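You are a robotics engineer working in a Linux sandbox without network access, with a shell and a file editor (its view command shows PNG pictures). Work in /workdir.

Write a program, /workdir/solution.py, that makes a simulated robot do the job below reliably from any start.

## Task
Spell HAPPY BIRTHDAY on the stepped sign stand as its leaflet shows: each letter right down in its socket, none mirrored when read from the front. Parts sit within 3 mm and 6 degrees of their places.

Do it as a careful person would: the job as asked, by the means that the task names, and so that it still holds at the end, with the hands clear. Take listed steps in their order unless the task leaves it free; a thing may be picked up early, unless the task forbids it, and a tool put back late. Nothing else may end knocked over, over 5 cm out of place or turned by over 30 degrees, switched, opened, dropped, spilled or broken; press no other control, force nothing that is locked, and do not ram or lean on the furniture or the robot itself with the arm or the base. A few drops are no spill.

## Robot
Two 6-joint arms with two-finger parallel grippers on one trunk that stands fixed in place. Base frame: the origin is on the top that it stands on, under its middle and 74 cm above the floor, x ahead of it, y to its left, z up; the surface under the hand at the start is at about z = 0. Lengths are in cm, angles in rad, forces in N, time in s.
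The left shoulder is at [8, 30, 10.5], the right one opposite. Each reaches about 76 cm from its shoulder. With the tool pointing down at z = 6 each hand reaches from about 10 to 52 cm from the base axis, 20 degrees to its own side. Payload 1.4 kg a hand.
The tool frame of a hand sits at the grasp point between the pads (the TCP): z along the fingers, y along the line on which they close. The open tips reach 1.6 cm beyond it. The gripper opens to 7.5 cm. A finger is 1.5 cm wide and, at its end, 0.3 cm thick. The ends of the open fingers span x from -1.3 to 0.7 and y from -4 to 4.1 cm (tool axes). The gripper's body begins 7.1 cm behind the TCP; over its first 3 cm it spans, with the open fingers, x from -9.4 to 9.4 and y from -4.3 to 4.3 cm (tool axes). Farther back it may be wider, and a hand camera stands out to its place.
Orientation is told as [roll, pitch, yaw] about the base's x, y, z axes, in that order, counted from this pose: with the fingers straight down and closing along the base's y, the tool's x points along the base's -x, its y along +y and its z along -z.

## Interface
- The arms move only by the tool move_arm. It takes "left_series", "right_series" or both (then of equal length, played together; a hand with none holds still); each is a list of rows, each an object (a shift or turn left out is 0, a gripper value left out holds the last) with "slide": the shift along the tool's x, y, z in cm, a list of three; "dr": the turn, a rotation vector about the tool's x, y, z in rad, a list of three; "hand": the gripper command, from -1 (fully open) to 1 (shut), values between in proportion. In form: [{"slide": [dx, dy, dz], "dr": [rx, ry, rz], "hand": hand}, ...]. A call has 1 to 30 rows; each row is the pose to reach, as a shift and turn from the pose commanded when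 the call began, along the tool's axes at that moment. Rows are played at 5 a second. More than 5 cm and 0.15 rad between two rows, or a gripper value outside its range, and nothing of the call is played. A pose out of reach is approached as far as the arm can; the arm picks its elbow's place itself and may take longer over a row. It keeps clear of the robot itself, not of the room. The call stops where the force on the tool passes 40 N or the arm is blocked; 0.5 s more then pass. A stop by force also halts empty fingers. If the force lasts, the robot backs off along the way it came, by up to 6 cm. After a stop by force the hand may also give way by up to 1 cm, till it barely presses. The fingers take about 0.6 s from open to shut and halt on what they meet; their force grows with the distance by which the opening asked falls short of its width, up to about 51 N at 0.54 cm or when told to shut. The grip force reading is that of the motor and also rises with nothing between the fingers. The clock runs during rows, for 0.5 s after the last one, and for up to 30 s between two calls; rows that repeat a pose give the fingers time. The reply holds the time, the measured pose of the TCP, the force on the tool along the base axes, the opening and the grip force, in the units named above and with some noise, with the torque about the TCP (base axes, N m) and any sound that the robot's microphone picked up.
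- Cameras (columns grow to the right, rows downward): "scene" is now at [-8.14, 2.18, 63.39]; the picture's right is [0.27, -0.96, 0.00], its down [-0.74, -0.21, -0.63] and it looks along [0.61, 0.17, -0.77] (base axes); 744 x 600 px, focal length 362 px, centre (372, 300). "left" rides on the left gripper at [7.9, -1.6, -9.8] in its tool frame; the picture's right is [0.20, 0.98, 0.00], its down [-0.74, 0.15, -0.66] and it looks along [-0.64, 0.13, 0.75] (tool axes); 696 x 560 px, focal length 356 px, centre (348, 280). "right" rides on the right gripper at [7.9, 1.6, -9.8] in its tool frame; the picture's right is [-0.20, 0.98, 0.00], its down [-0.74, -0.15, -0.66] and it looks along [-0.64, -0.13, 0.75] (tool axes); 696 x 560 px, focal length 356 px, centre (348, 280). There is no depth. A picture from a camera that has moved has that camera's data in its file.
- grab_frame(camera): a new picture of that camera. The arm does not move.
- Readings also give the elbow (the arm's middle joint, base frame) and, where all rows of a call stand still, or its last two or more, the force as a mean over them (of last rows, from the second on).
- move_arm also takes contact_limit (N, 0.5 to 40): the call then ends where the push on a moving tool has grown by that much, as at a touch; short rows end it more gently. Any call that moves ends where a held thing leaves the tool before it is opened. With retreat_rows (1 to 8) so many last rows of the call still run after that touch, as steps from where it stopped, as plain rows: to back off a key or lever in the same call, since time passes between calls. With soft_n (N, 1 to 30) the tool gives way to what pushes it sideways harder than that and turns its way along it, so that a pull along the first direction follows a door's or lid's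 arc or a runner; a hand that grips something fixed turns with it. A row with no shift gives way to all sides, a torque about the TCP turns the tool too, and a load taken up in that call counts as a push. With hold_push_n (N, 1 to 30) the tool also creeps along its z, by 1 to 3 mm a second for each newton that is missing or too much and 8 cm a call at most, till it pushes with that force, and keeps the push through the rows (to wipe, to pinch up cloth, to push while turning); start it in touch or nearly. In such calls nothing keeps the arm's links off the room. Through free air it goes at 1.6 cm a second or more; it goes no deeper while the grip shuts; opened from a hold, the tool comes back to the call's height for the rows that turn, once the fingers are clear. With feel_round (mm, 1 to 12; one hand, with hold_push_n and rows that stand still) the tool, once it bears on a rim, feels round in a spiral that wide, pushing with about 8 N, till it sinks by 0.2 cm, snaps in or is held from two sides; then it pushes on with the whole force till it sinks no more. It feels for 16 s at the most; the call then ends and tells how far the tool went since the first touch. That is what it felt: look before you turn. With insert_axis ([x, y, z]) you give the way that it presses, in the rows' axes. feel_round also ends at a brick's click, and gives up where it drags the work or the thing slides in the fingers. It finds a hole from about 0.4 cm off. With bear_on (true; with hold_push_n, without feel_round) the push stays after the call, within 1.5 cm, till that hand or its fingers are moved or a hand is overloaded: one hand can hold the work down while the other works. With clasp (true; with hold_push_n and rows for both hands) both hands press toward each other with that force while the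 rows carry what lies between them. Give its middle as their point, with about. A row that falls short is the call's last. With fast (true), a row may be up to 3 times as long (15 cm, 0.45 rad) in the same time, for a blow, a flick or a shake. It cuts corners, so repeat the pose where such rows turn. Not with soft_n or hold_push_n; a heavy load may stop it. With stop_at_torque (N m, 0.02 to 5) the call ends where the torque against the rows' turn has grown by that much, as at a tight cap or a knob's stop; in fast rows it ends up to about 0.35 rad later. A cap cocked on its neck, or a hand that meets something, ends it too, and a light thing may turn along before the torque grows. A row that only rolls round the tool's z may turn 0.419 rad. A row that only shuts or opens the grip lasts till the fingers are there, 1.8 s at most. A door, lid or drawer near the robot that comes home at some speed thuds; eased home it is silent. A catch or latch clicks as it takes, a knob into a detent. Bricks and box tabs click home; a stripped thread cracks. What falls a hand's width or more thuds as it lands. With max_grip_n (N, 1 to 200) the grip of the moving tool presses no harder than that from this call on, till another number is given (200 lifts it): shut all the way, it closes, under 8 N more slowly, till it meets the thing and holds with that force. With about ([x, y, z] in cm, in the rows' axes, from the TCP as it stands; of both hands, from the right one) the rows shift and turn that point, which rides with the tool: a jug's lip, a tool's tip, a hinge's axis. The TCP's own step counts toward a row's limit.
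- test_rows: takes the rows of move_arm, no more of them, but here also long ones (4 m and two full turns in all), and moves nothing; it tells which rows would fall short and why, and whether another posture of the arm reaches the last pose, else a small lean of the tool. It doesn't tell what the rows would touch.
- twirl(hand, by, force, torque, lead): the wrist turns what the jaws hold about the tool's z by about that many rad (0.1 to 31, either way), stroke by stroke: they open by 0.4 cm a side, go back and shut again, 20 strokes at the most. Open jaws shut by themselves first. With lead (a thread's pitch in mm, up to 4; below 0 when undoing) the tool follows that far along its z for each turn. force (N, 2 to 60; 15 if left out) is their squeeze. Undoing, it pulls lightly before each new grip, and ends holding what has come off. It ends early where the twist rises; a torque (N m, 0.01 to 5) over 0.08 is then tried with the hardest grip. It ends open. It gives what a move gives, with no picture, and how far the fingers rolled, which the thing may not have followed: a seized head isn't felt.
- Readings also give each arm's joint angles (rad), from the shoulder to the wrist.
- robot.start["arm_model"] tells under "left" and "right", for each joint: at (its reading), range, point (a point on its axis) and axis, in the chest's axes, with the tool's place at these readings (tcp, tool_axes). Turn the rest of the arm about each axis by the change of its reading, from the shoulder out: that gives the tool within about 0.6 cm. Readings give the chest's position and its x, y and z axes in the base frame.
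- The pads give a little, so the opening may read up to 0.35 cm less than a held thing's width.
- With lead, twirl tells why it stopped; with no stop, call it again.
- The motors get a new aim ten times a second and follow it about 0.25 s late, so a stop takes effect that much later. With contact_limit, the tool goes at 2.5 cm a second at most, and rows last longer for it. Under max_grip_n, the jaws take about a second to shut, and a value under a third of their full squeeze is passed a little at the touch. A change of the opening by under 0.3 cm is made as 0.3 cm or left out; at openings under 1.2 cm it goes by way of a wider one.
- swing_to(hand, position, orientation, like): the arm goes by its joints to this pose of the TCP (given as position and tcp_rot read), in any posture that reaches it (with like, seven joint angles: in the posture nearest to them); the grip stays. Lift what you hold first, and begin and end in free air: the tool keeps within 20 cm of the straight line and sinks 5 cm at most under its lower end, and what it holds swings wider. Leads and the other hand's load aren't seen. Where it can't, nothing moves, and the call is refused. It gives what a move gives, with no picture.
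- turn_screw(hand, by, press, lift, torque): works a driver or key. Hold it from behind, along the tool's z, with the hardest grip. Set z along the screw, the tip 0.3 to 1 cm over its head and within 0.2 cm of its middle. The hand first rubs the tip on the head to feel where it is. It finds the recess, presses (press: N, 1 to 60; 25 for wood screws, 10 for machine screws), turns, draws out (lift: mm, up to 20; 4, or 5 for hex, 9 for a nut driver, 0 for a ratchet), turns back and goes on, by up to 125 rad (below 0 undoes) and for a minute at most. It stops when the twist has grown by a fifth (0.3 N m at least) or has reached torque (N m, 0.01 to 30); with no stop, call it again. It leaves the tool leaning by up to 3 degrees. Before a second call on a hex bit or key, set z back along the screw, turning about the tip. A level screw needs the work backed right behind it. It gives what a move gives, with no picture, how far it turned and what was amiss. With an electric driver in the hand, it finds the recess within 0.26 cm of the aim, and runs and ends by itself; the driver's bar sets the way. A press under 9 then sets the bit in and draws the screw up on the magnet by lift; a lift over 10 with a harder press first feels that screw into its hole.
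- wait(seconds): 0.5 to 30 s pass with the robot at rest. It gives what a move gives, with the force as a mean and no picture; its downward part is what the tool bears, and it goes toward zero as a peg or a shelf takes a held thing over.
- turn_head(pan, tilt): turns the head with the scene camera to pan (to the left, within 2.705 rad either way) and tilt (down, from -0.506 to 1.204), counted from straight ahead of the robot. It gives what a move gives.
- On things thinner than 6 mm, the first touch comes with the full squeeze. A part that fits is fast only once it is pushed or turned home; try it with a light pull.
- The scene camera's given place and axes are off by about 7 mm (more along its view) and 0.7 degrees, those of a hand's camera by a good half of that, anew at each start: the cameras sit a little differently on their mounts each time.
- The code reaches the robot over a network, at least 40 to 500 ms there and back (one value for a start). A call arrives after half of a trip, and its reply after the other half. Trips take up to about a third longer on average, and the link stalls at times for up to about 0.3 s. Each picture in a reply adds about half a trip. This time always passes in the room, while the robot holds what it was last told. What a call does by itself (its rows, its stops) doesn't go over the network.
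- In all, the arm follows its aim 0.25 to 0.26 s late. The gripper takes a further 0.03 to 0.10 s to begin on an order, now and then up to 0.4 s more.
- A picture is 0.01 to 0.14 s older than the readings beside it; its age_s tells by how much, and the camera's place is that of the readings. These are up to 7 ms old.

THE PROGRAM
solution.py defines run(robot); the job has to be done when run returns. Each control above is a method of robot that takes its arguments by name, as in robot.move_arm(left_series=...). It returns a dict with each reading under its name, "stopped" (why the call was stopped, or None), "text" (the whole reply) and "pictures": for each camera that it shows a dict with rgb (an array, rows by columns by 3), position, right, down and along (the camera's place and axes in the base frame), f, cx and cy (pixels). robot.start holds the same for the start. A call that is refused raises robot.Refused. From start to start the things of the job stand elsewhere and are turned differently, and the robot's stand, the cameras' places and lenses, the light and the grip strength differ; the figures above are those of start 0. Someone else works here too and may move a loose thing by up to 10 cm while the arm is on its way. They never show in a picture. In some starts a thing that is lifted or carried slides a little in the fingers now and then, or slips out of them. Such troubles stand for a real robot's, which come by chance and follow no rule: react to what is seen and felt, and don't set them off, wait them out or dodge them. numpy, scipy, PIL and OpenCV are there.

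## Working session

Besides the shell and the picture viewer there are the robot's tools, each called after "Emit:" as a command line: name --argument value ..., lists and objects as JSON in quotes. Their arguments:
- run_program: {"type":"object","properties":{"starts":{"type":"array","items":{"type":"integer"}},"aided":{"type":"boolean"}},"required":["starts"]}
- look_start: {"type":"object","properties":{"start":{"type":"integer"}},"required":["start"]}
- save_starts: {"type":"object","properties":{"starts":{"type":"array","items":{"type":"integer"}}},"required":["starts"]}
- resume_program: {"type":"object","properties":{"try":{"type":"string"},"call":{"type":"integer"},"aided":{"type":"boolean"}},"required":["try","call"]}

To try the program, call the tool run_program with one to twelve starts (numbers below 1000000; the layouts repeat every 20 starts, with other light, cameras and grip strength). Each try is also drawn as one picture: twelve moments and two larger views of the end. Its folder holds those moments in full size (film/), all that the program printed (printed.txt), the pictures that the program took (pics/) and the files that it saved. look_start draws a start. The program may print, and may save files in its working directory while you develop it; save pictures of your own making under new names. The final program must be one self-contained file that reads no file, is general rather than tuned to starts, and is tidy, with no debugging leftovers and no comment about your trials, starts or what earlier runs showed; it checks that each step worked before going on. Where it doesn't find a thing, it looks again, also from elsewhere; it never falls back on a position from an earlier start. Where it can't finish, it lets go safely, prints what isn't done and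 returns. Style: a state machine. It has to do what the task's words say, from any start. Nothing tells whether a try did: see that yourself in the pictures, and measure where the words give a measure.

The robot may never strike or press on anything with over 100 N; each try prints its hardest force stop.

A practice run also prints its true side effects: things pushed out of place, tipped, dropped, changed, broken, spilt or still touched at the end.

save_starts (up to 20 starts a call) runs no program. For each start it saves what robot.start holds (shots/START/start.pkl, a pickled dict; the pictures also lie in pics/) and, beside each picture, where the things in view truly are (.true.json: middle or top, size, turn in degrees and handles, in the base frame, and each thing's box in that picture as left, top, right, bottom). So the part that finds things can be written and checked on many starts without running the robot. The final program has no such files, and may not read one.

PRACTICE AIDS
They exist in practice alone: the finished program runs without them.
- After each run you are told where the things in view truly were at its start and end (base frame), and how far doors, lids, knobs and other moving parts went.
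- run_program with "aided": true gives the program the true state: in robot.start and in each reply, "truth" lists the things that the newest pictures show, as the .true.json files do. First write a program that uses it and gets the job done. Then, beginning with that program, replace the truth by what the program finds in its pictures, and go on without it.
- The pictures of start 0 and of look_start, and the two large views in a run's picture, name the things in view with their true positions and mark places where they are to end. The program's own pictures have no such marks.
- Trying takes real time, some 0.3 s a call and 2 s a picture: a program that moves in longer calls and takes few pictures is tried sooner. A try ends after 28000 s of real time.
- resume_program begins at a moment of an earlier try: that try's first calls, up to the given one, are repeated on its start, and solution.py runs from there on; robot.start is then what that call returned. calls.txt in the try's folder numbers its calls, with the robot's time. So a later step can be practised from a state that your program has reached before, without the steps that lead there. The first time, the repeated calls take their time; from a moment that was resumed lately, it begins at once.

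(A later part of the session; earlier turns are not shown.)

```bash
cd /workdir; cat src/s1_geometry.py src/s2_shapes.py
```

```text
"""Spell HAPPY BIRTHDAY on the stepped sign stand.

Lengths are in cm and angles in rad. A pose is a 4 x 4 matrix. The frame of the
stand and of a letter has x in the reading direction, y to the rear and z up.
"""
import functools
import itertools
import math
from collections import Counter
from dataclasses import dataclass, field, replace

import cv2
import numpy as np
from scipy.optimize import least_squares
from scipy.spatial import ConvexHull
from scipy.spatial.transform import Rotation

# ---------------------------------------------------------------- geometry

X, Y, Z = np.eye(3)
DOWN = np.diag([-1.0, 1.0, -1.0, 1.0])


def shift(offset):
    """Pose that only translates."""
    result = np.eye(4)
    result[:3, 3] = offset
    return result


def turn(vector):
    """Pose that only rotates, by a rotation vector."""
    result = np.eye(4)
    result[:3, :3] = cv2.Rodrigues(np.asarray(vector, float))[0]
    return result


def from_twist(twist):
    return shift(twist[:3]) @ turn(twist[3:])


def inverse(pose):
    result = np.eye(4)
    result[:3, :3] = pose[:3, :3].T
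    result[:3, 3] = -pose[:3, 3] @ pose[:3, :3]
    return result


def twist_between(start, end):
    """Shift and rotation vector from one pose to another, in the axes of the first."""
    step = inverse(start) @ end
    return np.concatenate([step[:3, 3], Rotation.from_matrix(step[:3, :3]).as_rotvec()])


def gap(start, end):
    """Distance and angle between two poses."""
    twist = twist_between(start, end)
    return np.linalg.norm(twist[:3]), np.linalg.norm(twist[3:])


def from_axes(axes, origin):
    left, _, right = np.linalg.svd(np.transpose(axes))
    result = shift(origin)
    result[:3, :3] = left @ right
    return result


def on_table(x, y, yaw):
    return shift([x, y, 0]) @ turn(yaw * Z)


def heading(pose):
    return math.atan2(pose[1, 0], pose[0, 0])


def place(pose, points):
    return points @ pose[:3, :3].T + pose[:3, 3]


def unit(vectors):
    return vectors / np.maximum(np.linalg.norm(vectors, axis=-1, keepdims=True), 1e-9)


def dot(first, second):
    return (first * second).sum(-1)


# ---------------------------------------------------------------- shapes of the things

FOOT = np.array([1.6, 1.0, 0.98])       # half length, half depth, height
HALF_THICK, STROKE = 0.638, 0.393       # half thickness of a glyph, radius of its strokes
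LOW, HIGH = 1.18, 4.66                  # heights between which the strokes run
SOCKET = np.array([1.64, 1.04, 0.8])    # half length, half depth, depth
PITCH = 4.0
# Each step of the stand: its word, half length, front, rear, height, middle of the sockets.
STEPS = (('HAPPY', 10.6, 0.8, 5.8, 6.8, 3.3), ('BIRTHDAY', 16.6, -5.8, 0.8, 2.2, -2.5))
BEVEL = 0.04                            # how far inside the outer edges of the stand they appear
LEAFLET_SIZE = (21.0, 19.3, 15.3, 26.5)  # half width, depth, how far back its top lies, height
ONE_WAY = 'PBRD'                        # letters that read wrongly from behind


def bowl(right, bulge, top, bottom):
    """A stroke that leaves the stem, bends round in half an ellipse and comes back."""
    angle = np.linspace(0, math.pi, 9)
    arc = zip(right - bulge * (1 - np.sin(angle)), bottom + (top - bottom) * (1 + np.cos(angle)) / 2)
    return [(STEM[0][0], top), *arc, (STEM[0][0], bottom)]


STEM = [(-0.993, LOW), (-0.993, HIGH)]
STROKES = {
    'H': [STEM, [(0.993, LOW), (0.993, HIGH)], [(-0.99, 2.97), (0.99, 2.97)]],
    'A': [[(-1.07, LOW), (0, HIGH), (1.07, LOW)], [(-0.7, 2.16), (0.7, 2.16)]],
    'P': [STEM, bowl(1.04, 0.91, HIGH, 2.77)],
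    'Y': [[(-1.09, HIGH), (0, 2.86), (1.09, HIGH)], [(0, LOW), (0, 2.86)]],
    'B': [STEM, bowl(0.89, 0.82, HIGH, 3.22), bowl(1.05, 1.3, 3.22, LOW)],
    'I': [[(0, LOW), (0, HIGH)], [(-0.59, HIGH), (0.59, HIGH)], [(-0.59, LOW), (0.59, LOW)]],
    'R': [STEM, bowl(0.99, 0.84, HIGH, 2.86), [(-0.04, 2.86), (1.02, LOW)]],
    'T': [[(0, LOW), (0, HIGH)], [(-1.085, HIGH), (1.085, HIGH)]],
    'D': [STEM, bowl(1.09, 1.65, HIGH, LOW)],
}


class Convex:
    """A convex solid, given by its corners."""

    def __init__(self, corners):
        self.corners = np.array(corners, float)
        self.planes = np.unique(ConvexHull(self.corners).equations.round(6), axis=0)

    def distance(self, points):
        return (points @ self.planes[:, :3].T + self.planes[:, 3]).max(-1)

    def span(self, eye, points):
        """Where the rays from the eye (0) through the points (1) enter and leave."""
        rate = (points - eye) @ self.planes[:, :3].T
        cross = -(self.planes[:, :3] @ eye + self.planes[:, 3]) / np.where(rate == 0, 1e-12, rate)
        return np.where(rate < 0, cross, 0).max(1), np.where(rate >= 0, cross, 1e3).min(1)

    def cast(self, eye, points):
        enter, leave = self.span(eye, points)
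        return np.where(enter < leave, enter, np.inf)


def box(low, high):
    return Convex(list(itertools.product(*zip(low, high))))


class Glyph:
    """The coloured part of a letter: round-ended strokes, drawn out along y."""

    CELL, REACH = 0.025, 4.0

    def __init__(self, strokes):
        self.segments = np.array([pair for stroke in strokes for pair in zip(stroke, stroke[1:])], float)
        self.bounds = box([-1.6, -HALF_THICK, FOOT[2]], [1.6, HALF_THICK, HIGH + STROKE])
        self.corner = np.array([0, 3.0]) - self.REACH
        ticks = np.arange(0, 2 * self.REACH, self.CELL)
        self.grid = self.flat_distance(np.stack(np.meshgrid(ticks, ticks), -1) + self.corner)
        self.outlines = self.trace()
        angle = np.arange(12) * math.pi / 6
        ring = STROKE * np.column_stack([np.cos(angle), np.sin(angle)])
        flat = np.maximum((self.segments[:, :, None] + ring).reshape(len(self.segments), -1, 2), [-9, FOOT[2]])
        self.pieces = np.concatenate([np.insert(flat, 1, y, axis=2) for y in (-HALF_THICK, HALF_THICK)], 1)

    def flat_distance(self, points):
        nearest = np.inf
        for start, end in self.segments:
            along = np.clip((points - start) @ (end - start) / ((end - start) @ (end - start)), 0, 1)
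            nearest = np.minimum(nearest, np.linalg.norm(points - start - along[..., None] * (end - start), axis=-1))
        return np.maximum(nearest - STROKE, FOOT[2] - points[..., 1])

    def trace(self):
        """Closed runs of points on the outline of the face, each with its normals."""
        outlines = []
        for contour in cv2.findContours((self.grid < 0).astype(np.uint8), cv2.RETR_LIST, cv2.CHAIN_APPROX_NONE)[0]:
            points = contour[:, 0] * self.CELL + self.corner
            for _ in range(2):
                distance = self.flat_distance(points)
                normals = unit(np.column_stack([self.flat_distance(points + 1e-4 * axis) - distance for axis in np.eye(2)]))
                points = points - distance[:, None] * normals
            outlines.append((np.insert(points, 1, 0, axis=1), np.insert(normals, 1, 0, axis=1)))
        return outlines

    def look_up(self, points):
        cell = np.clip((points[..., ::2] - self.corner) / self.CELL + 0.5, 0, len(self.grid) - 1).astype(int)
        return self.grid[cell[..., 1], cell[..., 0]]

    def distance(self, points):
        flat, depth = self.look_up(points), abs(points[..., 1]) - HALF_THICK
        solid = np.where((flat > 0) & (depth > 0), np.hypot(flat, depth), np.maximum(flat, depth))
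        return np.maximum(solid, self.bounds.distance(points))

    def cast(self, eye, points):
        enter, leave = self.bounds.span(eye, points)
        marks = enter[:, None] + (leave - enter)[:, None] * np.linspace(0, 1, 24)
        inside = self.look_up(eye + marks[..., None] * (points - eye)[:, None]) < 0
        return np.where(inside & (enter < leave)[:, None], marks, np.inf).min(1)

    def edges(self, eye):
        """Rim of the glyph as seen from the eye: points, tangents and outward directions."""
        found = []
        for points, normals in self.outlines:
            facing = dot(normals, eye - points) > 0
            for y in (-1, 1):
                rim = (facing != (y * eye[1] > HALF_THICK)) & (np.arange(len(points)) % 7 == 0)
                outward = np.where(facing[rim, None], y * Y, normals[rim])
                found.append((points[rim] + y * HALF_THICK * Y, np.cross(normals[rim], Y), outward))
            for index in np.nonzero(facing != np.roll(facing, 1))[0]:
                pair, outward = points[[index - 1, index]], normals[index - 1] + normals[index]
                bulge = pair[np.argmax(pair @ outward)]
                if normals[index - 1] @ normals[index] < 0.9:
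                    bulge = np.array([bulge[0], 0, FOOT[2]]) if bulge[2] < FOOT[2] + 0.1 else None
                if bulge is not None:
                    line = bulge + np.linspace(-0.7, 0.7, 7)[:, None] * HALF_THICK * Y
                    found.append((line, np.tile(Y, (7, 1)), np.tile(outward, (7, 1))))
        points, tangents, outward = map(np.vstack, zip(*found))
        across = unit(np.cross(tangents, eye - points))
        across *= np.sign(dot(across, outward))[:, None]
        free = np.isinf(self.cast(eye, points + 0.04 * across)) & np.isinf(self.cast(eye, points + 0.15 * across))
        return points[free], tangents[free], across[free], np.zeros(free.sum(), bool)


class Wireframe:
    """Straight edges, each between a first face and a second one that lies in more shade."""

    def __init__(self, lines, spacing):
        rows = []
        for start, end, first, second, rim in lines:
            start, end = np.array(start, float), np.array(end, float)
            count = max(2, int(np.linalg.norm(end - start) / spacing[rim]))
            rows += [(start + (end - start) * (i + 1) / (count + 1), unit(end - start), first, second, rim)
                     for i in range(count)]
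        self.points, self.tangents, self.first, self.second, self.crease = map(np.array, zip(*rows))

    def edges(self, eye):
        """Edges seen from the eye: points, tangents, outward directions and which are creases."""
        sight = unit(eye - self.points)
        first, second = dot(self.first, sight), dot(self.second, sight)
        rim = (first * second < 0) & (self.crease != 'hole')
        seen = np.where(self.crease == 'plain', rim, first > 0.1)
        outward = np.where((first > 0)[:, None], self.second, self.first)
        return self.points[seen], self.tangents[seen], outward[seen], ~rim[seen]


def ring_lines(low, high, height, face, crease):
    corners = [(low[0], low[1]), (high[0], low[1]), (high[0], high[1]), (low[0], high[1])]
    sides = [side * (-1 if crease == 'hole' else 1) for side in (-Y, X, Y, -X)]
    return [((*corners[i], height), (*corners[(i + 1) % 4], height), face, sides[i], crease) for i in range(4)]


def box_lines(low, high):
    posts = [((x, y, low[2]), (x, y, high[2]), side * X, end * Y, 'plain')
             for x, side in ((low[0], -1), (high[0], 1)) for y, end in ((low[1], -1), (high[1], 1))]
    return ring_lines(low, high, high[2], Z, 'top') + ring_lines(low, high, low[2], -Z, 'plain') + posts


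@dataclass
class Shape:
    solids: list                                  # for collisions and lines of sight
    rims: dict = field(default_factory=dict)      # edge models by the colour of their surface

    def __post_init__(self):
        corners = np.vstack([getattr(solid, 'bounds', solid).corners for solid in self.solids])
        self.middle = (corners.min(0) + corners.max(0)) / 2
        self.radius = np.linalg.norm(corners - self.middle, axis=1).max()


@dataclass(eq=False)
class Body:
    shape: Shape
    pose: np.ndarray

    @property
    def middle(self):
        return place(self.pose, self.shape.middle)

    def distance(self, points):
        local = place(inverse(self.pose), points)
        return np.min([solid.distance(local) for solid in self.shape.solids], axis=0)

    def cast(self, eye, points):
        back = inverse(self.pose)
        return np.min([solid.cast(place(back, eye), place(back, points)) for solid in self.shape.solids], axis=0)


def make_letters():
    low, high = -FOOT * [1, 1, 0], FOOT
    foot, frame = box(low, high), Wireframe(box_lines(low + 0.18 * Z, high), {'top': 0.18, 'plain': 0.18})
    glyphs = {kind: Glyph(strokes) for kind, strokes in STROKES.items()}
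    return {kind: Shape([glyph, foot], {kind: glyph, 'pale': frame}) for kind, glyph in glyphs.items()}


def make_stand():
    """The shape of the stand, and the kind and seated pose of each letter in the leaflet's order."""
    solids, lines, seats = [], [], []
    for word, half, front, rear, height, row in STEPS:
        solids.append(box([-half, front, 0], [half, rear, height]))
        outline = box_lines([BEVEL - half, front + BEVEL, 0.1], [half - BEVEL, rear - BEVEL, height])
        lines += [line for line in outline if word == 'HAPPY' or min(line[0][1], line[1][1]) < 0]
        for index, kind in enumerate(word):
            middle = np.array([(index - (len(word) - 1) / 2) * PITCH, row])
            lines += ring_lines(middle - SOCKET[:2] - BEVEL / 2, middle + SOCKET[:2] + BEVEL / 2, height, Z, 'hole')
            seats.append((kind, shift([*middle, height - SOCKET[2]])))
    return Shape(solids, {'wood': Wireframe(lines, {'hole': 0.3, 'top': 0.8, 'plain': 1.0})}), seats


def make_leaflet():
    """The folded card behind the stand, from the middle of its lower front edge."""
    half, depth, ridge, height = LEAFLET_SIZE
    corners = [(x, y, z) for x in (-half, half) for y, z in ((0, 0), (depth, 0), (ridge, height))]
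    return Shape([Convex(corners)])


def resting_poses(shape):
    """Poses in which a letter lies on the table: on its front, its back, either side, or its head."""
    glyph, foot = shape.solids
    planes = ConvexHull(np.vstack([glyph.pieces.reshape(-1, 3), foot.corners])).equations
    poses = []
    for side in (-Y, Y, -X, X, Z):
        near = planes[planes[:, :3] @ side > 0.85]
        plane = near[np.argmax(near[:, :3] @ [0, 0, 2.0] + near[:, 3])]
        pose = shift(-plane[3] * Z)
        pose[:3, :3] = Rotation.align_vectors([-Z], [plane[:3]])[0].as_matrix()
        poses.append(pose)
    return poses


LETTERS = make_letters()
LYING = {kind: resting_poses(shape) for kind, shape in LETTERS.items()}
STAND, SEATS = make_stand()
LEAFLET = make_leaflet()
```

```bash
cd /workdir; cat src/s3_vision.py src/s4_kinematics.py
```

```text
# ---------------------------------------------------------------- vision

# Ranges of hue (degrees) and of saturation for each surface, with the table taken as grey.
COLOURS = {'B': [(312, 346, 0.35, 1)], 'H': [(346, 369, 0.38, 1)], 'I': [(9, 24, 0.5, 1), (9, 29, 0.7, 1)],
           'D': [(9, 24.5, 0.32, 1)], 'P': [(35, 60, 0.52, 1), (29, 60, 0.72, 1)], 'Y': [(80, 135, 0.3, 1)],
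           'T': [(155, 197, 0.3, 1)], 'A': [(203, 240, 0.3, 1)], 'R': [(248, 292, 0.25, 1)],
           'wood': [(23.5, 37, 0.27, 0.72)], 'pale': [(0, 361, -1, 0.22)]}


def table_colour(pictures, part=np.s_[:240:4, ::4]):
    """The middling colour of what is nearly grey in that part of the pictures."""
    pixels = np.vstack([np.asarray(picture['rgb'], np.float32)[part].reshape(-1, 3) for picture in pictures])
    most, least = pixels.max(1), pixels.min(1)
    plain = pixels[(most - least < 0.25 * most) & (most > 70) & (most < 225)]
    return np.median(plain, axis=0) if len(plain) else np.full(3, 160, np.float32)


class View:
    """A picture with the pose of its camera and the bodies of the robot that hide things in it."""

    def __init__(self, picture, grey, pose, screens=()):
        self.pose, self.screens = pose, list(screens)
        self.focal, self.centre = picture['f'], np.array([picture['cx'], picture['cy']]) - 0.5
        self.image = cv2.GaussianBlur(np.asarray(picture['rgb'], np.float32) / grey, (0, 0), 0.7)
        self.size = np.array(self.image.shape[1::-1])
        self.hue, self.saturation, self.value = cv2.split(cv2.cvtColor(self.image, cv2.COLOR_RGB2HSV))
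        self.masks = {}

    @property
    def eye(self):
        return self.pose[:3, 3]

    def mask(self, colour):
        if colour not in self.masks:
            inside = np.zeros(self.hue.shape, bool)
            for first, last, least, most in COLOURS[colour]:
                hue = (self.hue >= first) & (self.hue < last) | (self.hue < last - 360)
                inside |= hue & (self.saturation > least) & (self.saturation <= most)
            inside &= self.value > (0.55 if colour == 'pale' else 0.15)
            self.masks[colour] = inside.astype(np.uint8)
        return self.masks[colour]

    def depth(self, points):
        return (points - self.eye) @ self.pose[:3, 2]

    def project(self, points):
        local = (points - self.eye) @ self.pose[:3, :3]
        return self.centre + self.focal * local[..., :2] / np.maximum(local[..., 2:], 0.5)

    def rays(self, pixels):
        flat = (np.asarray(pixels) - self.centre) / self.focal
        return np.insert(flat, 2, 1, axis=-1) @ self.pose[:3, :3].T

    def at_height(self, pixels, height):
        rays = self.rays(pixels)
        return self.eye + rays * (height - self.eye[2]) / np.minimum(rays[..., 2:], -0.02)

    def shows(self, points, others=(), border=4):
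        """Which of the points lie in the picture with nothing in front of them."""
        pixels = self.project(points)
        seen = (self.depth(points) > 3) & (pixels > border).all(1) & (pixels < self.size - 1 - border).all(1)
        sight = unit(points - self.eye)
        reach = np.linalg.norm(points - self.eye, axis=1)
        for body in (*self.screens, *others):
            near = seen & (np.linalg.norm(np.cross(sight, body.middle - self.eye), axis=1) < body.shape.radius)
            if near.any():
                seen[near] = body.cast(self.eye, points[near]) > 1 - 0.12 / reach[near]
        return seen

    def find_edges(self, body, others, reach, colours):
        """Search across each expected edge of the body for the edge in the picture.

        Returns model points, the pixels found, the normals there and how many were sought.
        """
        found, sought = [], 0
        for colour in colours or body.shape.rims:
            points, tangents, outward, crease = body.shape.rims[colour].edges(place(inverse(body.pose), self.eye))
            seen = self.shows(place(body.pose, points), [body, *others])
            if not seen.any():
                continue
            points, tangents, outward, crease = points[seen], tangents[seen], outward[seen], crease[seen, None]
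            pixels, ahead, aside = (self.project(place(body.pose, points + 0.01 * step))
                                    for step in (0, tangents, outward))
            normals = unit((ahead - pixels)[:, ::-1] * [1, -1])
            normals *= np.sign(dot(aside - pixels, normals))[:, None]
            offsets = np.arange(-reach - 3, reach + 4)
            line = (pixels[:, None] + offsets[:, None] * normals[:, None]).astype(np.float32)
            profile = cv2.remap(self.image, line, None, cv2.INTER_LINEAR, borderMode=cv2.BORDER_REPLICATE)
            own = cv2.remap(self.mask(colour), line, None, cv2.INTER_NEAREST)
            change = profile[:, 4:-2] - profile[:, 2:-4]
            strength, darker = np.sqrt((change ** 2).mean(2)), change.mean(2) < 0
            inner, outer = np.maximum(own[:, :-6], own[:, 1:-5]), own[:, 6:]
            if colour in LETTERS:
                likely = inner * (1 - np.minimum(outer, own[:, 5:-1]))
            else:
                likely = inner * np.where(crease, outer * darker, np.where(outer, 0.5 * darker, 1))
            peak = np.zeros(strength.shape, bool)
            peak[:, 1:-1] = (strength[:, 1:-1] >= strength[:, :-2]) & (strength[:, 1:-1] > strength[:, 2:])
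            nearness = np.exp(-(offsets[3:-3] / reach) ** 2)
            score = np.minimum(strength, 0.2) * (strength > 0.03) * likely * peak * nearness
            good = score.max(1) > 0.01
            best = score.argmax(1)[good]
            before, at, after = (strength[good, best + i] for i in (-1, 0, 1))
            offset = best - reach + 0.5 * (before - after) / np.minimum(before - 2 * at + after, -1e-6)
            found.append((points[good], pixels[good] + offset[:, None] * normals[good], normals[good]))
            sought += len(points)
        empty = (np.zeros((0, 3)), np.zeros((0, 2)), np.zeros((0, 2)))
        return (*map(np.vstack, zip(empty, *found)), sought)

    def edge_errors(self, pose, pivot, points, pixels, normals):
        """Pixel errors of edge points, and their rates for a twist of the pose about the pivot."""
        to_camera = inverse(self.pose) @ pose
        local = place(to_camera, points)
        errors = dot(self.project(place(pose, points)) - pixels, normals)
        rate = np.column_stack([normals, -dot(normals, local[:, :2]) / local[:, 2]]) * self.focal / local[:, 2:]
        rate = rate @ (to_camera @ pivot)[:3, :3]
        return errors, np.hstack([rate, np.cross(place(inverse(pivot), points), rate)])


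@dataclass
class Fit:
    pose: np.ndarray
    hits: int               # edge points that lie where the pose has them
    sought: int
    information: np.ndarray  # of the twist about the pivot

    @property
    def share(self):
        return self.hits / max(self.sought, 1)


def fit_pose(shape, guess, views, spread, reaches, others=(), colours=None, pivot=np.eye(4), prior=None):
    """Move a shape until its edges lie on those in the views.

    The spread tells how far the pose may be from the prior (the guess, if none is given),
    as a twist of the pivot, a frame fixed to the shape.
    The reaches are the search widths in pixels, round by round.
    """
    pose, prior = guess, (guess if prior is None else prior) @ pivot
    stiffness = np.diag(np.asarray(spread, float) ** -2)
    for reach in reaches:
        edges = [view.find_edges(Body(shape, pose), others, reach, colours) for view in views]
        scale = 0.7 if reach <= 3 else reach / 2.5
        for _ in range(3):
            errors, rates = map(np.concatenate, zip(*(view.edge_errors(pose, pivot, *found[:3])
                                                      for view, found in zip(views, edges))))
            weights = 0.3 / (scale + errors ** 2 / scale) ** 2
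            information = rates.T @ (rates * weights[:, None])
            pull = rates.T @ (weights * errors) - stiffness @ twist_between(pose @ pivot, prior)
            pose = pose @ pivot @ from_twist(-np.linalg.solve(information + stiffness, pull)) @ inverse(pivot)
    return Fit(pose, int((abs(errors) < 0.9).sum()), sum(found[3] for found in edges), information)


# ---------------------------------------------------------------- shape and kinematics of the arms

SIDES = {'left': 1.0, 'right': -1.0}
HIP = np.array([6.0, 30.0, 10.5])       # point on the first axis of the left arm
SHOULDER, UPPER_ARM, WRIST = 2.0, 26.4, 7.4
FOREARM, BEND = math.hypot(24.5, 6.0), math.atan2(6.0, 24.5)
HUB_TO_TCP = np.array([4.4, 0.0, 16.63])
LOWEST = np.array([-2.583, -1.536, BEND, -1.536, 0.035, -2.059])
HIGHEST = np.array([3.019, 2.059, 3.054, 1.536, 3.107, 2.059])
SAG = np.array([2.2e-4, 1.5e-4, 7e-4])  # give of shoulder, elbow and wrist per cm of the hand's lever
# Outline of a finger's inner face (tool x, z), and its thickness by z.
FINGER_FRONT = np.array([(0.5, 1.6), (0.7, 0.8), (0.9, -2.0), (1.1, -7.0)])
FINGER_BACK = np.array([(-1.1, 1.6), (-1.6, 0.8), (-3.0, -1.3), (-5.0, -3.2), (-7.0, -4.3), (-9.6, -5.2), (-9.6, -7.0)])
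FINGER_THICKNESS = ([-6.0, 1.6], [2.6, 0.3])
FULL_OPENING = 7.5


def chain(side, joints):
    """Tool poses, and the places of shoulder, elbow, wrist and hub, for any number of postures."""
    sign, q = SIDES[side], np.moveaxis(np.asarray(joints, float)[..., None], -2, 0)
    out = np.cos(q[0]) * X - sign * np.sin(q[0]) * Y
    aside = np.cos(q[0]) * Y + sign * np.sin(q[0]) * X
    forearm, hand = q[1] + q[2] - BEND, q[1] + q[2] + q[3]
    shoulder = HIP * [1, sign, 1] + SHOULDER * out
    elbow = shoulder + UPPER_ARM * (out * np.sin(q[1]) + Z * np.cos(q[1]))
    wrist = elbow + FOREARM * (out * np.sin(forearm) + Z * np.cos(forearm))
    ahead, under = out * np.sin(hand) + Z * np.cos(hand), out * np.cos(hand) - Z * np.sin(hand)
    hub = wrist + WRIST * ahead
    along = ahead * np.sin(q[4]) - sign * aside * np.cos(q[4])
    across = aside * np.sin(q[4]) + sign * ahead * np.cos(q[4])
    front = under * np.cos(q[5]) - sign * across * np.sin(q[5])
    closing = across * np.cos(q[5]) + sign * under * np.sin(q[5])
    tool = np.zeros(hub.shape[:-1] + (4, 4))
    tool[..., :3, :] = np.stack([front, closing, along, hub + HUB_TO_TCP[0] * front + HUB_TO_TCP[2] * along], -1)
    tool[..., 3, 3] = 1
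    return tool, np.stack([shoulder, elbow, wrist, hub, hub - 6.5 * under], -2)


def solve_joints(side, tool):
    """Joint angles that put the tool at a pose, or None if it is too far away."""
    sign, front, along = SIDES[side], tool[:3, 0], tool[:3, 2]
    hub = tool[:3, 3] - tool[:3, :3] @ HUB_TO_TCP - HIP * [1, sign, 1]
    bearing = math.atan2(hub[1], hub[0])
    out, aside = np.array([[math.cos(bearing), math.sin(bearing), 0], [-math.sin(bearing), math.cos(bearing), 0]])
    hand = math.atan2(-along[2], along @ out) + math.pi / 2
    far, up = hub @ out - SHOULDER - WRIST * math.sin(hand), hub[2] - WRIST * math.cos(hand)
    cosine = (far * far + up * up - UPPER_ARM ** 2 - FOREARM ** 2) / (2 * UPPER_ARM * FOREARM)
    if abs(cosine) >= 1:
        return None
    elbow = math.acos(cosine)
    shoulder = math.atan2(far, up) - math.atan2(FOREARM * math.sin(elbow), UPPER_ARM + FOREARM * cosine)
    swing = math.acos(np.clip(-sign * along @ aside, -1, 1))
    under = out * math.cos(hand) - Z * math.sin(hand)
    across = aside * math.sin(swing) + sign * (out * math.sin(hand) + Z * math.cos(hand)) * math.cos(swing)
    return np.array([-sign * bearing, shoulder, elbow + BEND, hand - shoulder - elbow - BEND, swing,
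                     -sign * math.atan2(front @ across, front @ under)])


def leeway(joints):
    """How far the nearest joint is from the end of its range."""
    return min((joints - LOWEST).min(), (HIGHEST - joints).min())


def sag(joints):
    """How much further the weight of the hand bends the joints than their motors tell."""
    q = np.moveaxis(joints, -1, 0)
    hand = (WRIST + 4) * np.sin(q[1] + q[2] + q[3])
    forearm = hand + FOREARM * np.sin(q[1] + q[2] - BEND)
    result = np.zeros(np.shape(joints))
    result[..., 1:4] = SAG * np.stack([forearm + UPPER_ARM * np.sin(q[1]), forearm, hand], -1)
    return result


def finger_bodies(tool, opening):
    """The fingers, slightly enlarged, as they stand in the way of the hand's camera."""
    bodies = []
    for sign in (-1, 1):
        corners = [(x, sign * (opening / 2 + y), z) for x, z, thickness in
                   ((0.5, 1.7, 0.45), (-1.2, 1.7, 0.45), (0.5, -1.0, 0.9), (0.5, -7, 2.9), (-7, -5, 2.9))
                   for y in (0, thickness)]
        bodies.append(Body(Shape([Convex(corners)]), tool))
    return bodies + [Body(Shape([box([-9.4, -4.9, -11], [1.6, 4.9, -6.3])]), tool)]


@functools.lru_cache
def hand_balls(side, opening):
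    """Balls (x, y, z, radius in the tool frame) that fill the fingers, the gripper and its camera."""
    balls = []
    for z in (1.6, 1.2, 0.8, 0.3, -0.2, -0.8, -1.4, -2.1, -3.0, -4.0, -5.2):
        front, back = (np.interp(-z, -edge[:, 1], edge[:, 0]) for edge in (FINGER_FRONT, FINGER_BACK))
        radius = np.interp(z, *FINGER_THICKNESS) / 2
        for sign in (-1, 1):
            balls += [(x, sign * opening / 2, z, 0) for x in (front, back)]
            balls += [(x, sign * (opening / 2 + radius), z, radius) for x in np.linspace(back + radius, front - radius, 3)]
    balls += [(x, y, -8.2, 1.7) for x in (-8.2, -5.6, -3.0, -0.4) for y in (-2.9, 0, 2.9)]
    balls += [(-4.4, 0, z, 3.3) for z in (-11, -14, -17)]
    balls += [(8.7, -1.8 * SIDES[side], -10.7, 2.1), (5.5, -SIDES[side], -12, 1.8), (2, 0, -12, 1.8)]
    return np.array(balls)


def link_balls(points):
    """Centres and radii of balls along the upper arm, the forearm and the wrist."""
    marks = ((0, 1, (0, 0.2, 0.4, 0.6, 0.8, 1), 4.5), (1, 2, (0.2, 0.4, 0.6, 0.8, 1), 4.5),
             (2, 3, (0.5, 1), 3.8), (3, 4, (1,), 3.8))
    centres = [points[..., a, :] + part * (points[..., b, :] - points[..., a, :])
               for a, b, parts, _ in marks for part in parts]
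    return np.stack(centres, -2), np.array([radius for _, _, parts, radius in marks for _ in parts])


def link_bodies(tool, points):
    """Rough hulls of an arm's links and gripper, as they stand in the way of the other cameras."""
    cube = np.array(list(itertools.product((-4.5, 4.5), repeat=3)))
    joints = [points[0] * [1, 1, 0], *points[:4]]
    hulls = [np.vstack([start + cube, end + cube]) for start, end in zip(joints, joints[1:])]
    hulls.append(place(tool, box([-10, -5, -20], [10.5, 5, -5]).corners))
    return [Body(Shape([Convex(hull)]), np.eye(4)) for hull in hulls]
```

```bash
cd /workdir; cat src/s5_arm.py
```

```text
# ---------------------------------------------------------------- moving an arm

ROW_SHIFT, ROW_TURN = 4.2, 0.135        # longest step between two rows of a call
FINGERTIP = np.array([0.45, 3.9, 1.6])  # outermost point of an open finger, as its camera sees it
# Heights of the poses on the way up from a letter or a seat, and how far the hand may lean outward there.
RISES = ((0, 0.04), (1.3, 0.06), (2.5, 0.14), (3.8, 0.24), (5.0, 0.34), (6.5, 0.44))
# Usual size of an arm's errors: joint offsets, twist of the camera's mount, shift and tilt of the base.
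ERROR_SPREAD = np.concatenate([np.repeat([0.008, 0.04, 0.3, 0.006], 3), [1.0, 0.6, 0.2, 0.015, 0.015]])


class Halted(Exception):
    """A move could not be made, or did not run to its end."""


class Arm:
    """One arm. Postures are joint angles as the motors read them; poses are calibrated ones."""

    def __init__(self, robot, side):
        self.robot, self.side = robot, side
        sign = SIDES[side]
        self.lens = from_axes([[0.202 * sign, 0.979, 0.002 * sign], [-0.738, 0.153 * sign, -0.657],
                               [-0.643, 0.133 * sign, 0.754]], [7.88, -1.57 * sign, -9.8])
        self.set_errors(np.zeros(len(ERROR_SPREAD)))
        self.grey = table_colour([robot.start['pictures'][side]])
        self.read(robot.start)
        self.command, self.in_step = self.posture, False
        self.trim = np.zeros(6)         # what is added to a command to make up for friction and load

    def set_errors(self, errors):
        self.errors, self.offsets = errors, errors[:6]
        self.mount = self.lens @ from_twist(errors[6:12])
        hip = shift(HIP * [1, SIDES[self.side], 0])
        self.base = hip @ from_twist(np.append(errors[12:], 0)) @ inverse(hip)

    def read(self, reply):
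        tool = shift(reply[self.side + '_position'])
        tool[:3, :3] = Rotation.from_euler('xyz', reply[self.side + '_tcp_rot']).as_matrix() @ DOWN[:3, :3]
        self.posture = self.posture_of(tool, reply)
        self.opening = reply[self.side + '_gripper_width']
        self.force = np.array(reply[self.side + '_force'])

    def posture_of(self, tool, reply=None):
        posture = solve_joints(self.side, tool)
        if posture is None:
            return np.delete(reply[self.side + '_joint angles'], 2) if reply else self.posture
        return posture

    def frames(self, postures):
        tools, points = chain(self.side, postures + self.offsets + sag(postures))
        return self.base @ tools, place(self.base, points)

    def tool(self, posture=None):
        return self.frames(self.posture if posture is None else posture)[0]

    def camera(self, posture=None):
        return self.tool(posture) @ self.mount

    def aim(self, tool, room=0.03):
        """The posture that brings the tool to a pose with that much room in every joint, or None."""
        joints = solve_joints(self.side, inverse(self.base) @ tool)
        if joints is None:
            return None
        posture = joints - self.offsets - sag(joints - self.offsets)
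        return posture if min(leeway(joints), leeway(posture)) > room else None

    def ease(self, tool, most, about=1.6):
        """The pose, leant outward about a point on the tool's z by as little as the wrist needs; or None."""
        pivot = shift(place(tool, about * Z))
        axis = unit(np.cross(tool[:3, 3] - HIP * [1, SIDES[self.side], 1], Z))
        for angle in np.linspace(0, most, 5):
            leant = pivot @ turn(angle * axis) @ inverse(pivot) @ tool
            if self.aim(leant, 0.04) is not None:
                return leant
        return None

    def way_up(self, tool):
        """Poses from this one straight up, as far as the arm gets."""
        eased = (self.ease(shift(rise * Z) @ tool, lean) for rise, lean in RISES)
        return list(itertools.takewhile(lambda pose: pose is not None, eased))

    def bodies(self):
        tool, points = self.frames(self.posture)
        return finger_bodies(tool, self.opening) + link_bodies(tool, points)

    def shoot(self):
        """A picture from the hand's camera, and the posture in which it was taken."""
        picture = self.robot.grab_frame(camera=self.side)['pictures'][self.side]
        read = from_axes([picture['right'], picture['down'], picture['along']], picture['position'])
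        self.posture = self.posture_of(read @ inverse(self.lens))
        return picture, self.posture

    def make_view(self, picture, posture):
        tool, points = self.frames(posture)
        return View(picture, self.grey, tool @ self.mount, finger_bodies(tool, self.opening) + link_bodies(tool, points)[:2])

    def look(self):
        return self.make_view(*self.shoot())

    def play(self, commands, opening=None, **options):
        """One call through the commanded postures."""
        start, rows = chain(self.side, self.command)[0], []
        for tool in chain(self.side, commands)[0]:
            twist = twist_between(start, tool)
            rows.append({'slide': twist[:3].tolist(), 'dr': twist[3:].tolist()})
            if opening is not None:
                rows[-1]['hand'] = float(np.clip(1 - opening / 3.77, -1, 1)) if opening < FULL_OPENING else -1.0
        try:
            reply = self.robot.move_arm(**{self.side + '_series': rows}, **options)
        except self.robot.Refused as refusal:
            raise Halted(str(refusal)) from None
        self.read(reply)
        self.command = np.array(commands[-1])
        trouble = reply['stopped'] or next((key for key in reply if 'out of reach' in key), None)
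        if trouble:
            self.command, self.trim, self.in_step = self.posture, np.zeros(6), False
            raise Halted(trouble)

    def get_in_step(self):
        """Give an absolute command, so that the shifts of later rows start from a known pose."""
        tool = chain(self.side, self.posture)[0]
        angles = Rotation.from_matrix((tool @ DOWN)[:3, :3]).as_euler('xyz')
        try:
            reply = self.robot.swing_to(hand=self.side, position=tool[:3, 3].tolist(), orientation=angles.tolist(),
                                        like=np.insert(self.posture, 2, 0).tolist())
        except self.robot.Refused:
            return
        self.command, self.trim, self.in_step = self.posture, np.zeros(6), True
        self.read(reply)

    def sweep(self, posture, opening=None):
        """Move all joints evenly to a posture, easing in and out."""
        self.trim = np.zeros(6)
        tools = chain(self.side, np.linspace(self.command, posture, 13))[0]
        steps = np.array([gap(*pair) for pair in zip(tools, tools[1:])]) / [ROW_SHIFT, ROW_TURN]
        length = 12 * steps.max()
        calls = int(length / 18) + 1
        eased = (1 - np.cos(np.linspace(0, math.pi, int(1.57 * length / calls) + 3)[1:])) / 2
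        for end in np.linspace(self.command, posture, calls + 1)[1:]:
            self.play(self.command + eased[:, None] * (end - self.command), opening)

    def path(self, tools, step):
        """Commands along straight lines from the commanded pose through the given ones."""
        commands, start = [], self.tool(self.command - self.trim)
        for tool in tools:
            twist, (length, angle) = twist_between(start, tool), gap(start, tool)
            count = int(max(length / step, angle / min(0.2 * step, 0.1))) + 1
            commands += [self.aim(start @ from_twist(twist * (i + 1) / count), 0.004) for i in range(count)]
            start = tool
        if any(command is None for command in commands):
            raise Halted('the way is out of reach')
        return [np.clip(command + self.trim, LOWEST + 0.002, HIGHEST - 0.002) for command in commands]

    def glide(self, *tools, step=1.0, **options):
        """Move the tool along straight lines, by about that many cm a row."""
        commands = [self.command, *self.path(tools, step)]
        commands = commands[1:] + commands[-1:]
        for first in range(0, len(commands), 30):
            self.play(commands[first:first + 30], **options)

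    def settle(self, tool, within=0.08, rounds=4, step=1.0):
        """Glide to a pose in free air, and correct the command until the joints are there."""
        self.glide(tool, step=step)
        wanted = self.command - self.trim
        for _ in range(rounds):
            length, angle = gap(self.tool(), tool)
            if length < within and angle < 0.1 * within:
                break
            self.trim = np.clip(self.trim + wanted - self.posture, -0.03, 0.03)
            self.play([np.clip(wanted + self.trim, LOWEST + 0.002, HIGHEST - 0.002)] * 2)

    def feel_in(self):
        """Press down lightly and circle until what the hand holds sinks into a hole."""
        downward = -chain(self.side, self.command)[0][2, :3]
        try:
            self.play([self.command] * 5, hold_push_n=8, feel_round=4, insert_axis=downward.tolist())
        except Halted:
            pass
        self.get_in_step()

    def relax(self):
        """Stop pressing on what the hand has run up against."""
        self.play([np.clip(self.posture + self.trim, LOWEST + 0.002, HIGHEST - 0.002)] * 2)

    def rise(self):
        """Go straight up into free air."""
        tool = self.tool()
        way = [self.ease(shift(rise * Z) @ tool, lean + 0.04) for rise, lean in RISES[1:]]
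        self.glide(*(pose for pose in way if pose is not None), step=1.3)

    def set_opening(self, opening, rows=3):
        self.play([self.command] * rows, opening)


@dataclass
class Sighting:
    """The stand as a hand's camera saw it."""
    arm: Arm
    posture: np.ndarray
    view: View
    fit: Fit


def find_fingertips(views):
    """Pixels of the two open fingertips: the top of what is dark in all pictures alike."""
    dark = np.median([view.value for view in views], axis=0) < 0.62
    _, parts = cv2.connectedComponents(dark.astype(np.uint8))
    rows, columns = np.nonzero(parts == np.bincount(parts[dark], minlength=1).argmax())
    tips = []
    for half in (columns < views[0].centre[0], columns > views[0].centre[0]):
        if not half.any():
            return None
        top = rows[half].min()
        tips.append([columns[half & (rows <= top + 2)].mean(), top - 0.5])
    return np.array(tips)


def calibrate(sightings, stand):
    """Fit the errors of the arms and the pose of the stand to the sightings.

    Returns that pose and, for each sighting, its misfit in standard deviations.
    """
    arms = list(dict.fromkeys(sighting.arm for sighting in sightings))
    noise = np.diag(np.repeat([0.06, 0.0025], 3) ** 2)
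    weights = [np.linalg.inv(np.linalg.cholesky(noise + np.linalg.inv(each.fit.information + 1e-3 * np.eye(6))))
               for each in sightings]
    seen = [inverse(each.view.pose) @ each.fit.pose for each in sightings]
    views = {arm: [each.view for each in sightings if each.arm is arm] for arm in arms}
    tips = {arm: find_fingertips(views[arm]) for arm in arms if len(views[arm]) >= 3}

    def misfits(values):
        for arm, errors in zip(arms, np.split(values[3:], len(arms))):
            arm.set_errors(errors)
        parts = []
        for each, weight, relative in zip(sightings, weights, seen):
            pivot = shift(inverse(relative)[:3, 3])
            parts.append(weight @ twist_between(on_table(*values[:3]) @ pivot, each.arm.camera(each.posture) @ relative @ pivot))
        for arm, pixels in tips.items():
            if pixels is not None:
                local = place(inverse(arm.mount), FINGERTIP * [[1, -1, 1], [1, 1, 1]])
                view = views[arm][0]
                parts.append((view.centre + view.focal * local[:, :2] / local[:, 2:] - pixels).ravel() / 0.8)
        return np.concatenate(parts + [arm.errors / ERROR_SPREAD for arm in arms])

    start = np.concatenate([[*stand[:2, 3], heading(stand)]] + [arm.errors for arm in arms])
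    scale = np.concatenate([[0.5, 0.5, 0.02]] + [ERROR_SPREAD] * len(arms))
    values = least_squares(misfits, start, loss='soft_l1', f_scale=2.0, x_scale=scale, ftol=1e-4).x
    misfit = misfits(values)[:6 * len(sightings)].reshape(-1, 6)
    return on_table(*values[:3]), np.sqrt((misfit ** 2).mean(1))
```

```bash
cd /workdir; cat src/s6_finding.py
```

```text
# ---------------------------------------------------------------- finding the things

GOOD, FAIR, POOR = 0.75, 0.58, 0.35     # qualities of fit: enough to recognise a letter, to confirm it, to doubt it
SURE = 0.15                             # lead from which it is known which side of a letter is the front


def blobs(mask, least):
    """Pixel coordinates of each patch of the mask that has at least that many."""
    count, parts, stats, _ = cv2.connectedComponentsWithStats(mask)
    for index in range(1, count):
        left, top, width, height, area = stats[index]
        if area >= least:
            yield np.argwhere(parts[top:top + height, left:left + width] == index)[:, ::-1] + [left, top]


def find_stand(view, others=()):
    """The stand anywhere in a picture that shows it from afar, or None."""
    def fit_from(guess):
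        return fit_pose(STAND, guess, [view], [3, 3, 0.5, 0.02, 0.02, 0.3], (8, 6, 4, 3, 3), others)

    fits = []
    for pixels in blobs(cv2.morphologyEx(view.mask('wood'), cv2.MORPH_OPEN, np.ones((3, 3))), 600):
        points = view.at_height(pixels, 3.5)[:, :2]
        if np.linalg.norm(np.median(points, axis=0)) > 80:
            continue
        middle, sides, angle = cv2.minAreaRect(points.astype(np.float32))
        if not 20 < max(sides) < 50:
            continue
        yaw = math.radians(angle + (90 if sides[1] > sides[0] else 0))
        for half, back, aslant in itertools.product((0, math.pi), (-4, -2, 0, 2, 4), (-0.1, 0, 0.1)):
            fits.append(fit_from(on_table(*middle, yaw + half + aslant) @ shift(back * Y)))
    if not fits:
        return None
    rough = max(fits, key=lambda fit: fit.hits).pose
    for aside, back in itertools.product((-PITCH, -PITCH / 2, 0, PITCH / 2, PITCH), (-1.5, 0, 1.5)):
        fits.append(fit_from(on_table(*rough[:2, 3], heading(rough)) @ shift([aside, back, 0])))
    best = max(fits, key=lambda fit: fit.hits)
    return best if best.hits > 150 and best.share > 0.55 else None


def sight_stand(view, stand, others=(), search=True):
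    """Fit the stand in a hand's picture, allowing for a camera that points some degrees off."""
    pivot, spread = shift(place(inverse(stand), view.eye)), np.repeat([1.5, 0.06], 3)
    best = None
    for across, down in itertools.product((0, -0.06, 0.06), repeat=2) if search else [(0, 0)]:
        guess = view.pose @ turn([down, across, 0]) @ inverse(view.pose) @ stand
        fit = fit_pose(STAND, guess, [view], spread, (24, 16, 10, 6, 4, 3, 3), others, pivot=pivot)
        best = fit if best is None or fit.hits > best.hits else best
    return best if best.hits > 120 and best.share > 0.45 else None


def find_leaflet(views, stand):
    """The card behind the stand: the pose at which its outline has paper inside and less light outside."""
    half, _, ridge, height = LEAFLET_SIZE
    up = unit(np.array([0, ridge, height]))
    foot = np.linspace(-half, half, 40)[:, None] * X
    rise = np.linspace(1, math.hypot(ridge, height), 20)[:, None] * up
    outline = np.vstack([foot, foot + rise[-1], rise - half * X, rise + half * X])
    outward = np.repeat([-up, up, -X, X], [40, 40, 20, 20], axis=0)
    best = stand @ shift(9.2 * Y)
    for span, margin in (([10, 5, 0.2], 0.7), ([1.5, 1, 0.04], 0.3)):
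        poses = np.array([best @ on_table(*step) for step in itertools.product(*np.linspace(-1, 1, 15) * np.c_[span])])
        score = np.zeros(len(poses))
        for view in views:
            sides = [np.einsum('nij,kj->nki', poses[:, :3, :3], outline + way * margin * outward) + poses[:, None, :3, 3]
                     for way in (-1, 1)]
            inner, outer = (cv2.remap(view.value, view.project(side).astype(np.float32), None, cv2.INTER_LINEAR)
                            for side in sides)
            score += (np.clip(inner - outer, -0.15, 0.15) * (outer > 0.7)).mean(1)
        best = poses[score.argmax()]
    return best


class Patch:
    """What a view tells about one colour round a point: 1 where it is, -1 where not, 0 where hidden."""

    DENSITY = 9.0   # pixels per cm

    def __init__(self, view, kind, point, radius, others):
        self.view, self.glyph = view, LETTERS[kind].solids[0]
        self.scale = self.DENSITY * view.depth(point) / view.focal
        self.size = int(2 * radius * self.DENSITY)
        self.origin = view.project(point) - self.size / 2 / self.scale
        ticks = np.arange(self.size) / self.scale
        pixels = (np.stack(np.meshgrid(ticks, ticks), -1) + self.origin).astype(np.float32)
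        own, hue, saturation = (cv2.remap(layer, pixels, None, cv2.INTER_NEAREST)
                                for layer in (view.mask(kind), view.hue, view.saturation))
        coarse = pixels[::2, ::2]
        points = view.eye + view.rays(coarse.reshape(-1, 2)) * (view.depth(point) - 1.0)
        clear = view.shows(points, others, border=0).reshape(coarse.shape[:2]).astype(np.uint8)
        clear = cv2.erode(cv2.resize(clear, own.shape, interpolation=cv2.INTER_NEAREST), np.ones((3, 3))) > 0
        coloured = (saturation > 0.4) & ((hue < 23) | (hue > 36) | (saturation > 0.72))
        self.evidence = (clear * np.where(own > 0, 1, np.where(coloured, -0.3, -1))).astype(np.float32)

    def draw(self, pose):
        canvas = np.zeros((self.size, self.size), np.uint8)
        pieces = (self.view.project(place(pose, self.glyph.pieces)) - self.origin) * self.scale * 16
        for piece in pieces.astype(np.int32):
            cv2.fillConvexPoly(canvas, cv2.convexHull(piece), 1, cv2.LINE_8, 4)
        return canvas

    def slide(self, pose):
        """Shift a pose over the table to where its outline covers the colour best; with that cover."""
        canvas = self.draw(pose)
        left, top, width, height = cv2.boundingRect(canvas)
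        if width == 0:
            return 0.0, pose
        cover = cv2.matchTemplate(self.evidence, canvas[top:top + height, left:left + width].astype(np.float32), cv2.TM_CCORR)
        _, best, _, corner = cv2.minMaxLoc(cover)
        middle = place(pose, 3 * Z)
        moved = self.view.at_height(self.view.project(middle) + np.subtract(corner, (left, top)) / self.scale, middle[2])
        return best, shift(moved - middle) @ pose

    def overlap(self, pose):
        """Agreement of the glyph's outline with the colour (0 to 1), and the share of it that is in sight."""
        canvas = self.draw(pose)
        inside, near = canvas > 0, cv2.dilate(canvas, np.ones((11, 11))) > 0
        core = cv2.erode(canvas, np.ones((3, 3))) > 0
        both = (inside & (self.evidence > 0)).sum()
        wrong = -self.evidence[core & (self.evidence < 0)].sum() + (near & ~inside & (self.evidence > 0)).sum()
        return both / max(both + wrong, 1), (self.evidence[inside] != 0).sum() / max(inside.sum(), 1)


@dataclass(eq=False)
class Letter(Body):
    kind: str = ''
    quality: float = 0.0    # how well it fitted the picture, 0 to 1
    lead: float = 0.0       # by how much better than when turned round
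    range: float = 99.0     # how far off the camera was

    @property
    def upright(self):
        return self.pose[2, 2] > 0.97

    def resting(self):
        """The pose, made exactly upright and level with the table if it nearly is."""
        return on_table(*self.pose[:2, 3], heading(self.pose)) if self.upright and self.pose[2, 3] < 0.6 else self.pose

    def update(self, seen):
        """Take over a new sighting, unless an earlier one from much nearer agrees with it."""
        length, angle = difference(self.kind, seen.pose, self.pose)
        if seen.range < 1.3 * self.range or length > 0.03 * seen.range or angle > 0.8:
            self.pose, self.range, self.quality = seen.pose, seen.range, seen.quality
        self.lead = seen.lead


def judge(view, kind, guess, others, spread=(1, 1, 0.15, 0.008, 0.008, 0.3), reaches=(8, 5, 3, 3)):
    """Fit a letter from a guess at its pose, and tell how well it fits. The spread is in the table's axes."""
    level = shift(place(guess, 2.5 * Z))
    shape, own = LETTERS[kind], inverse(guess) @ level
    fit = fit_pose(shape, guess, [view], spread, reaches, others, [kind], pivot=own)
    letter = Letter(shape, fit.pose, kind)
    overlap, in_sight = Patch(view, kind, letter.middle, 4.5, others).overlap(fit.pose)
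    letter.range = float(np.linalg.norm(letter.middle - view.eye))
    letter.quality = overlap * (0.5 + 0.5 * fit.share) * min(1, in_sight / 0.6)
    return letter


def match_letter(view, kind, pixels, others, rests):
    """The letter that explains a patch of colour best, among the given ways of resting on the table."""
    height = np.mean([place(rest, 3 * Z)[2] for rest in rests])
    point = view.at_height(pixels.mean(0), height)
    extent = np.ptp(pixels, axis=0).max() * view.depth(point) / view.focal
    patch = Patch(view, kind, point, np.clip(extent / 2 + 2.5, 5, 8), others)
    tries = []
    for rest, yaw in itertools.product(rests, np.arange(0, 2 * math.pi, math.pi / 12)):
        pose = turn(yaw * Z) @ rest
        tries.append(patch.slide(shift((point - place(pose, 3 * Z)) * [1, 1, 0]) @ pose))
    found = []
    for _, pose in sorted(tries, key=lambda each: -each[0]):
        if all(difference(kind, pose, other.pose)[1] > 0.4 for other in found):
            found.append(judge(view, kind, pose, others))
        if len(found) == 3:
            break
    best = max(found, key=lambda letter: letter.quality)
    if kind in ONE_WAY:
        found.append(judge(view, kind, patch.slide(best.pose @ turn(math.pi * Z))[1], others))
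        best = max(found, key=lambda letter: letter.quality)
    rivals = [letter.quality for letter in found if difference(kind, letter.pose, best.pose)[1] > 0.8]
    best.lead = best.quality - max(rivals, default=0)
    return best


def in_sight(view, letter, others, share=0.65):
    """Whether most of a letter should show in the view."""
    glyph = letter.shape.solids[0]
    marks = np.vstack([np.insert(glyph.segments.mean(1), 1, 0, axis=1), glyph.bounds.corners])
    return view.shows(place(letter.pose, marks), others).mean() > share


def find_again(view, letter, others):
    """A known letter where it was, or close by. Doubt about its front is weighed anew."""
    patch = Patch(view, letter.kind, letter.middle, 5.5, others)

    def near(pose):
        return max((judge(view, letter.kind, guess, others) for guess in (pose, patch.slide(pose)[1])),
                   key=lambda each: each.quality)

    seen = near(letter.resting())
    seen.lead = letter.lead
    if letter.kind in ONE_WAY and letter.lead < 2 * SURE and letter.upright:
        turned = near(letter.resting() @ turn(math.pi * Z))
        lead = letter.lead + seen.quality - turned.quality
        seen = seen if lead >= 0 else turned
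        seen.lead = abs(lead)
    return seen


def likenesses(kind, pose):
    """The poses in which a letter looks the same as in this one."""
    return [pose] if kind in ONE_WAY else [pose, pose @ turn(math.pi * Z)]


def difference(kind, pose, other):
    """Distance of the middles and angle between two poses of a letter."""
    middle = shift(2.5 * Z)
    return min((gap(like @ middle, other @ middle) for like in likenesses(kind, pose)), key=lambda pair: pair[1])


def find_hold(view, letter, tool, hold, others, lifted):
    """How the tool holds a letter, given how it should: as it stands, or after it may have slid on the way."""
    def fit_from(twist, spread, reaches):
        guess = level @ from_twist(twist) @ inverse(level) @ pose
        return fit_pose(letter.shape, guess, [view], spread, reaches, others, pivot=inverse(pose) @ level, prior=pose)

    pose, level = tool @ inverse(hold), from_axes([np.cross(tool[:3, 1], Z), tool[:3, 1], Z], tool[:3, 3])
    kept = fit_from(np.zeros(6), [0.08, 0.15, 0.08, 0.02, 0.01, 0.02], (6, 4, 3, 3))
    if lifted:
        others_fits = [fit_from([0, 0, -drop, 0, lean, 0], [0.25, 0.12, 0.4, 0.015, 0.1, 0.015], (9, 6, 4, 3, 3))
                       for drop, lean in itertools.product((-0.3, 0.3, 0.7, 1.1), (-0.2, -0.1, 0, 0.1, 0.2))]
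    else:
        others_fits = [fit_from([aside, 0, 0, 0, 0, 0], [0.5, 0.15, 0.08, 0.02, 0.01, 0.02], (9, 6, 4, 3, 3))
                       for aside in (-0.7, -0.35, 0, 0.35, 0.7)]
    moved = max(others_fits, key=lambda fit: fit.hits)
    best = moved if moved.hits > (1.15 * kept.hits + 5 if lifted else kept.hits) else kept
    note('  hold', kept.hits, moved.hits, best.sought, twist_between(pose, best.pose), 'MOVED' if best is moved and lifted else '')
    return inverse(best.pose) @ tool


def colour_patches(view, known, fixtures):
    """Kind and pixels of each patch of a letter's colour and size that no known letter explains."""
    taken = np.zeros(view.hue.shape, np.uint8)
    for letter in known:
        if view.depth(letter.middle) > 4:
            for piece in view.project(place(letter.pose, letter.shape.solids[0].pieces)).astype(np.int32):
                cv2.fillConvexPoly(taken, cv2.convexHull(piece), 1)
    free = 1 - cv2.dilate(taken, np.ones((5, 5)))
    for kind in LETTERS:
        for pixels in blobs(view.mask(kind) & free, 40):
            point = view.at_height(pixels.mean(0), 2.5)
            area = len(pixels) * (view.depth(point) / view.focal) ** 2
            if not (2.0 < area < 45 and np.linalg.norm(point - view.eye) < 85 and view.shows(point[None], fixtures)[0]):
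                continue
            glow = np.median((view.saturation + 0.25 * view.value)[pixels[:, 1], pixels[:, 0]])
            if kind not in 'ID' or (kind == 'I') == (glow > 0.95):
                yield kind, pixels
```

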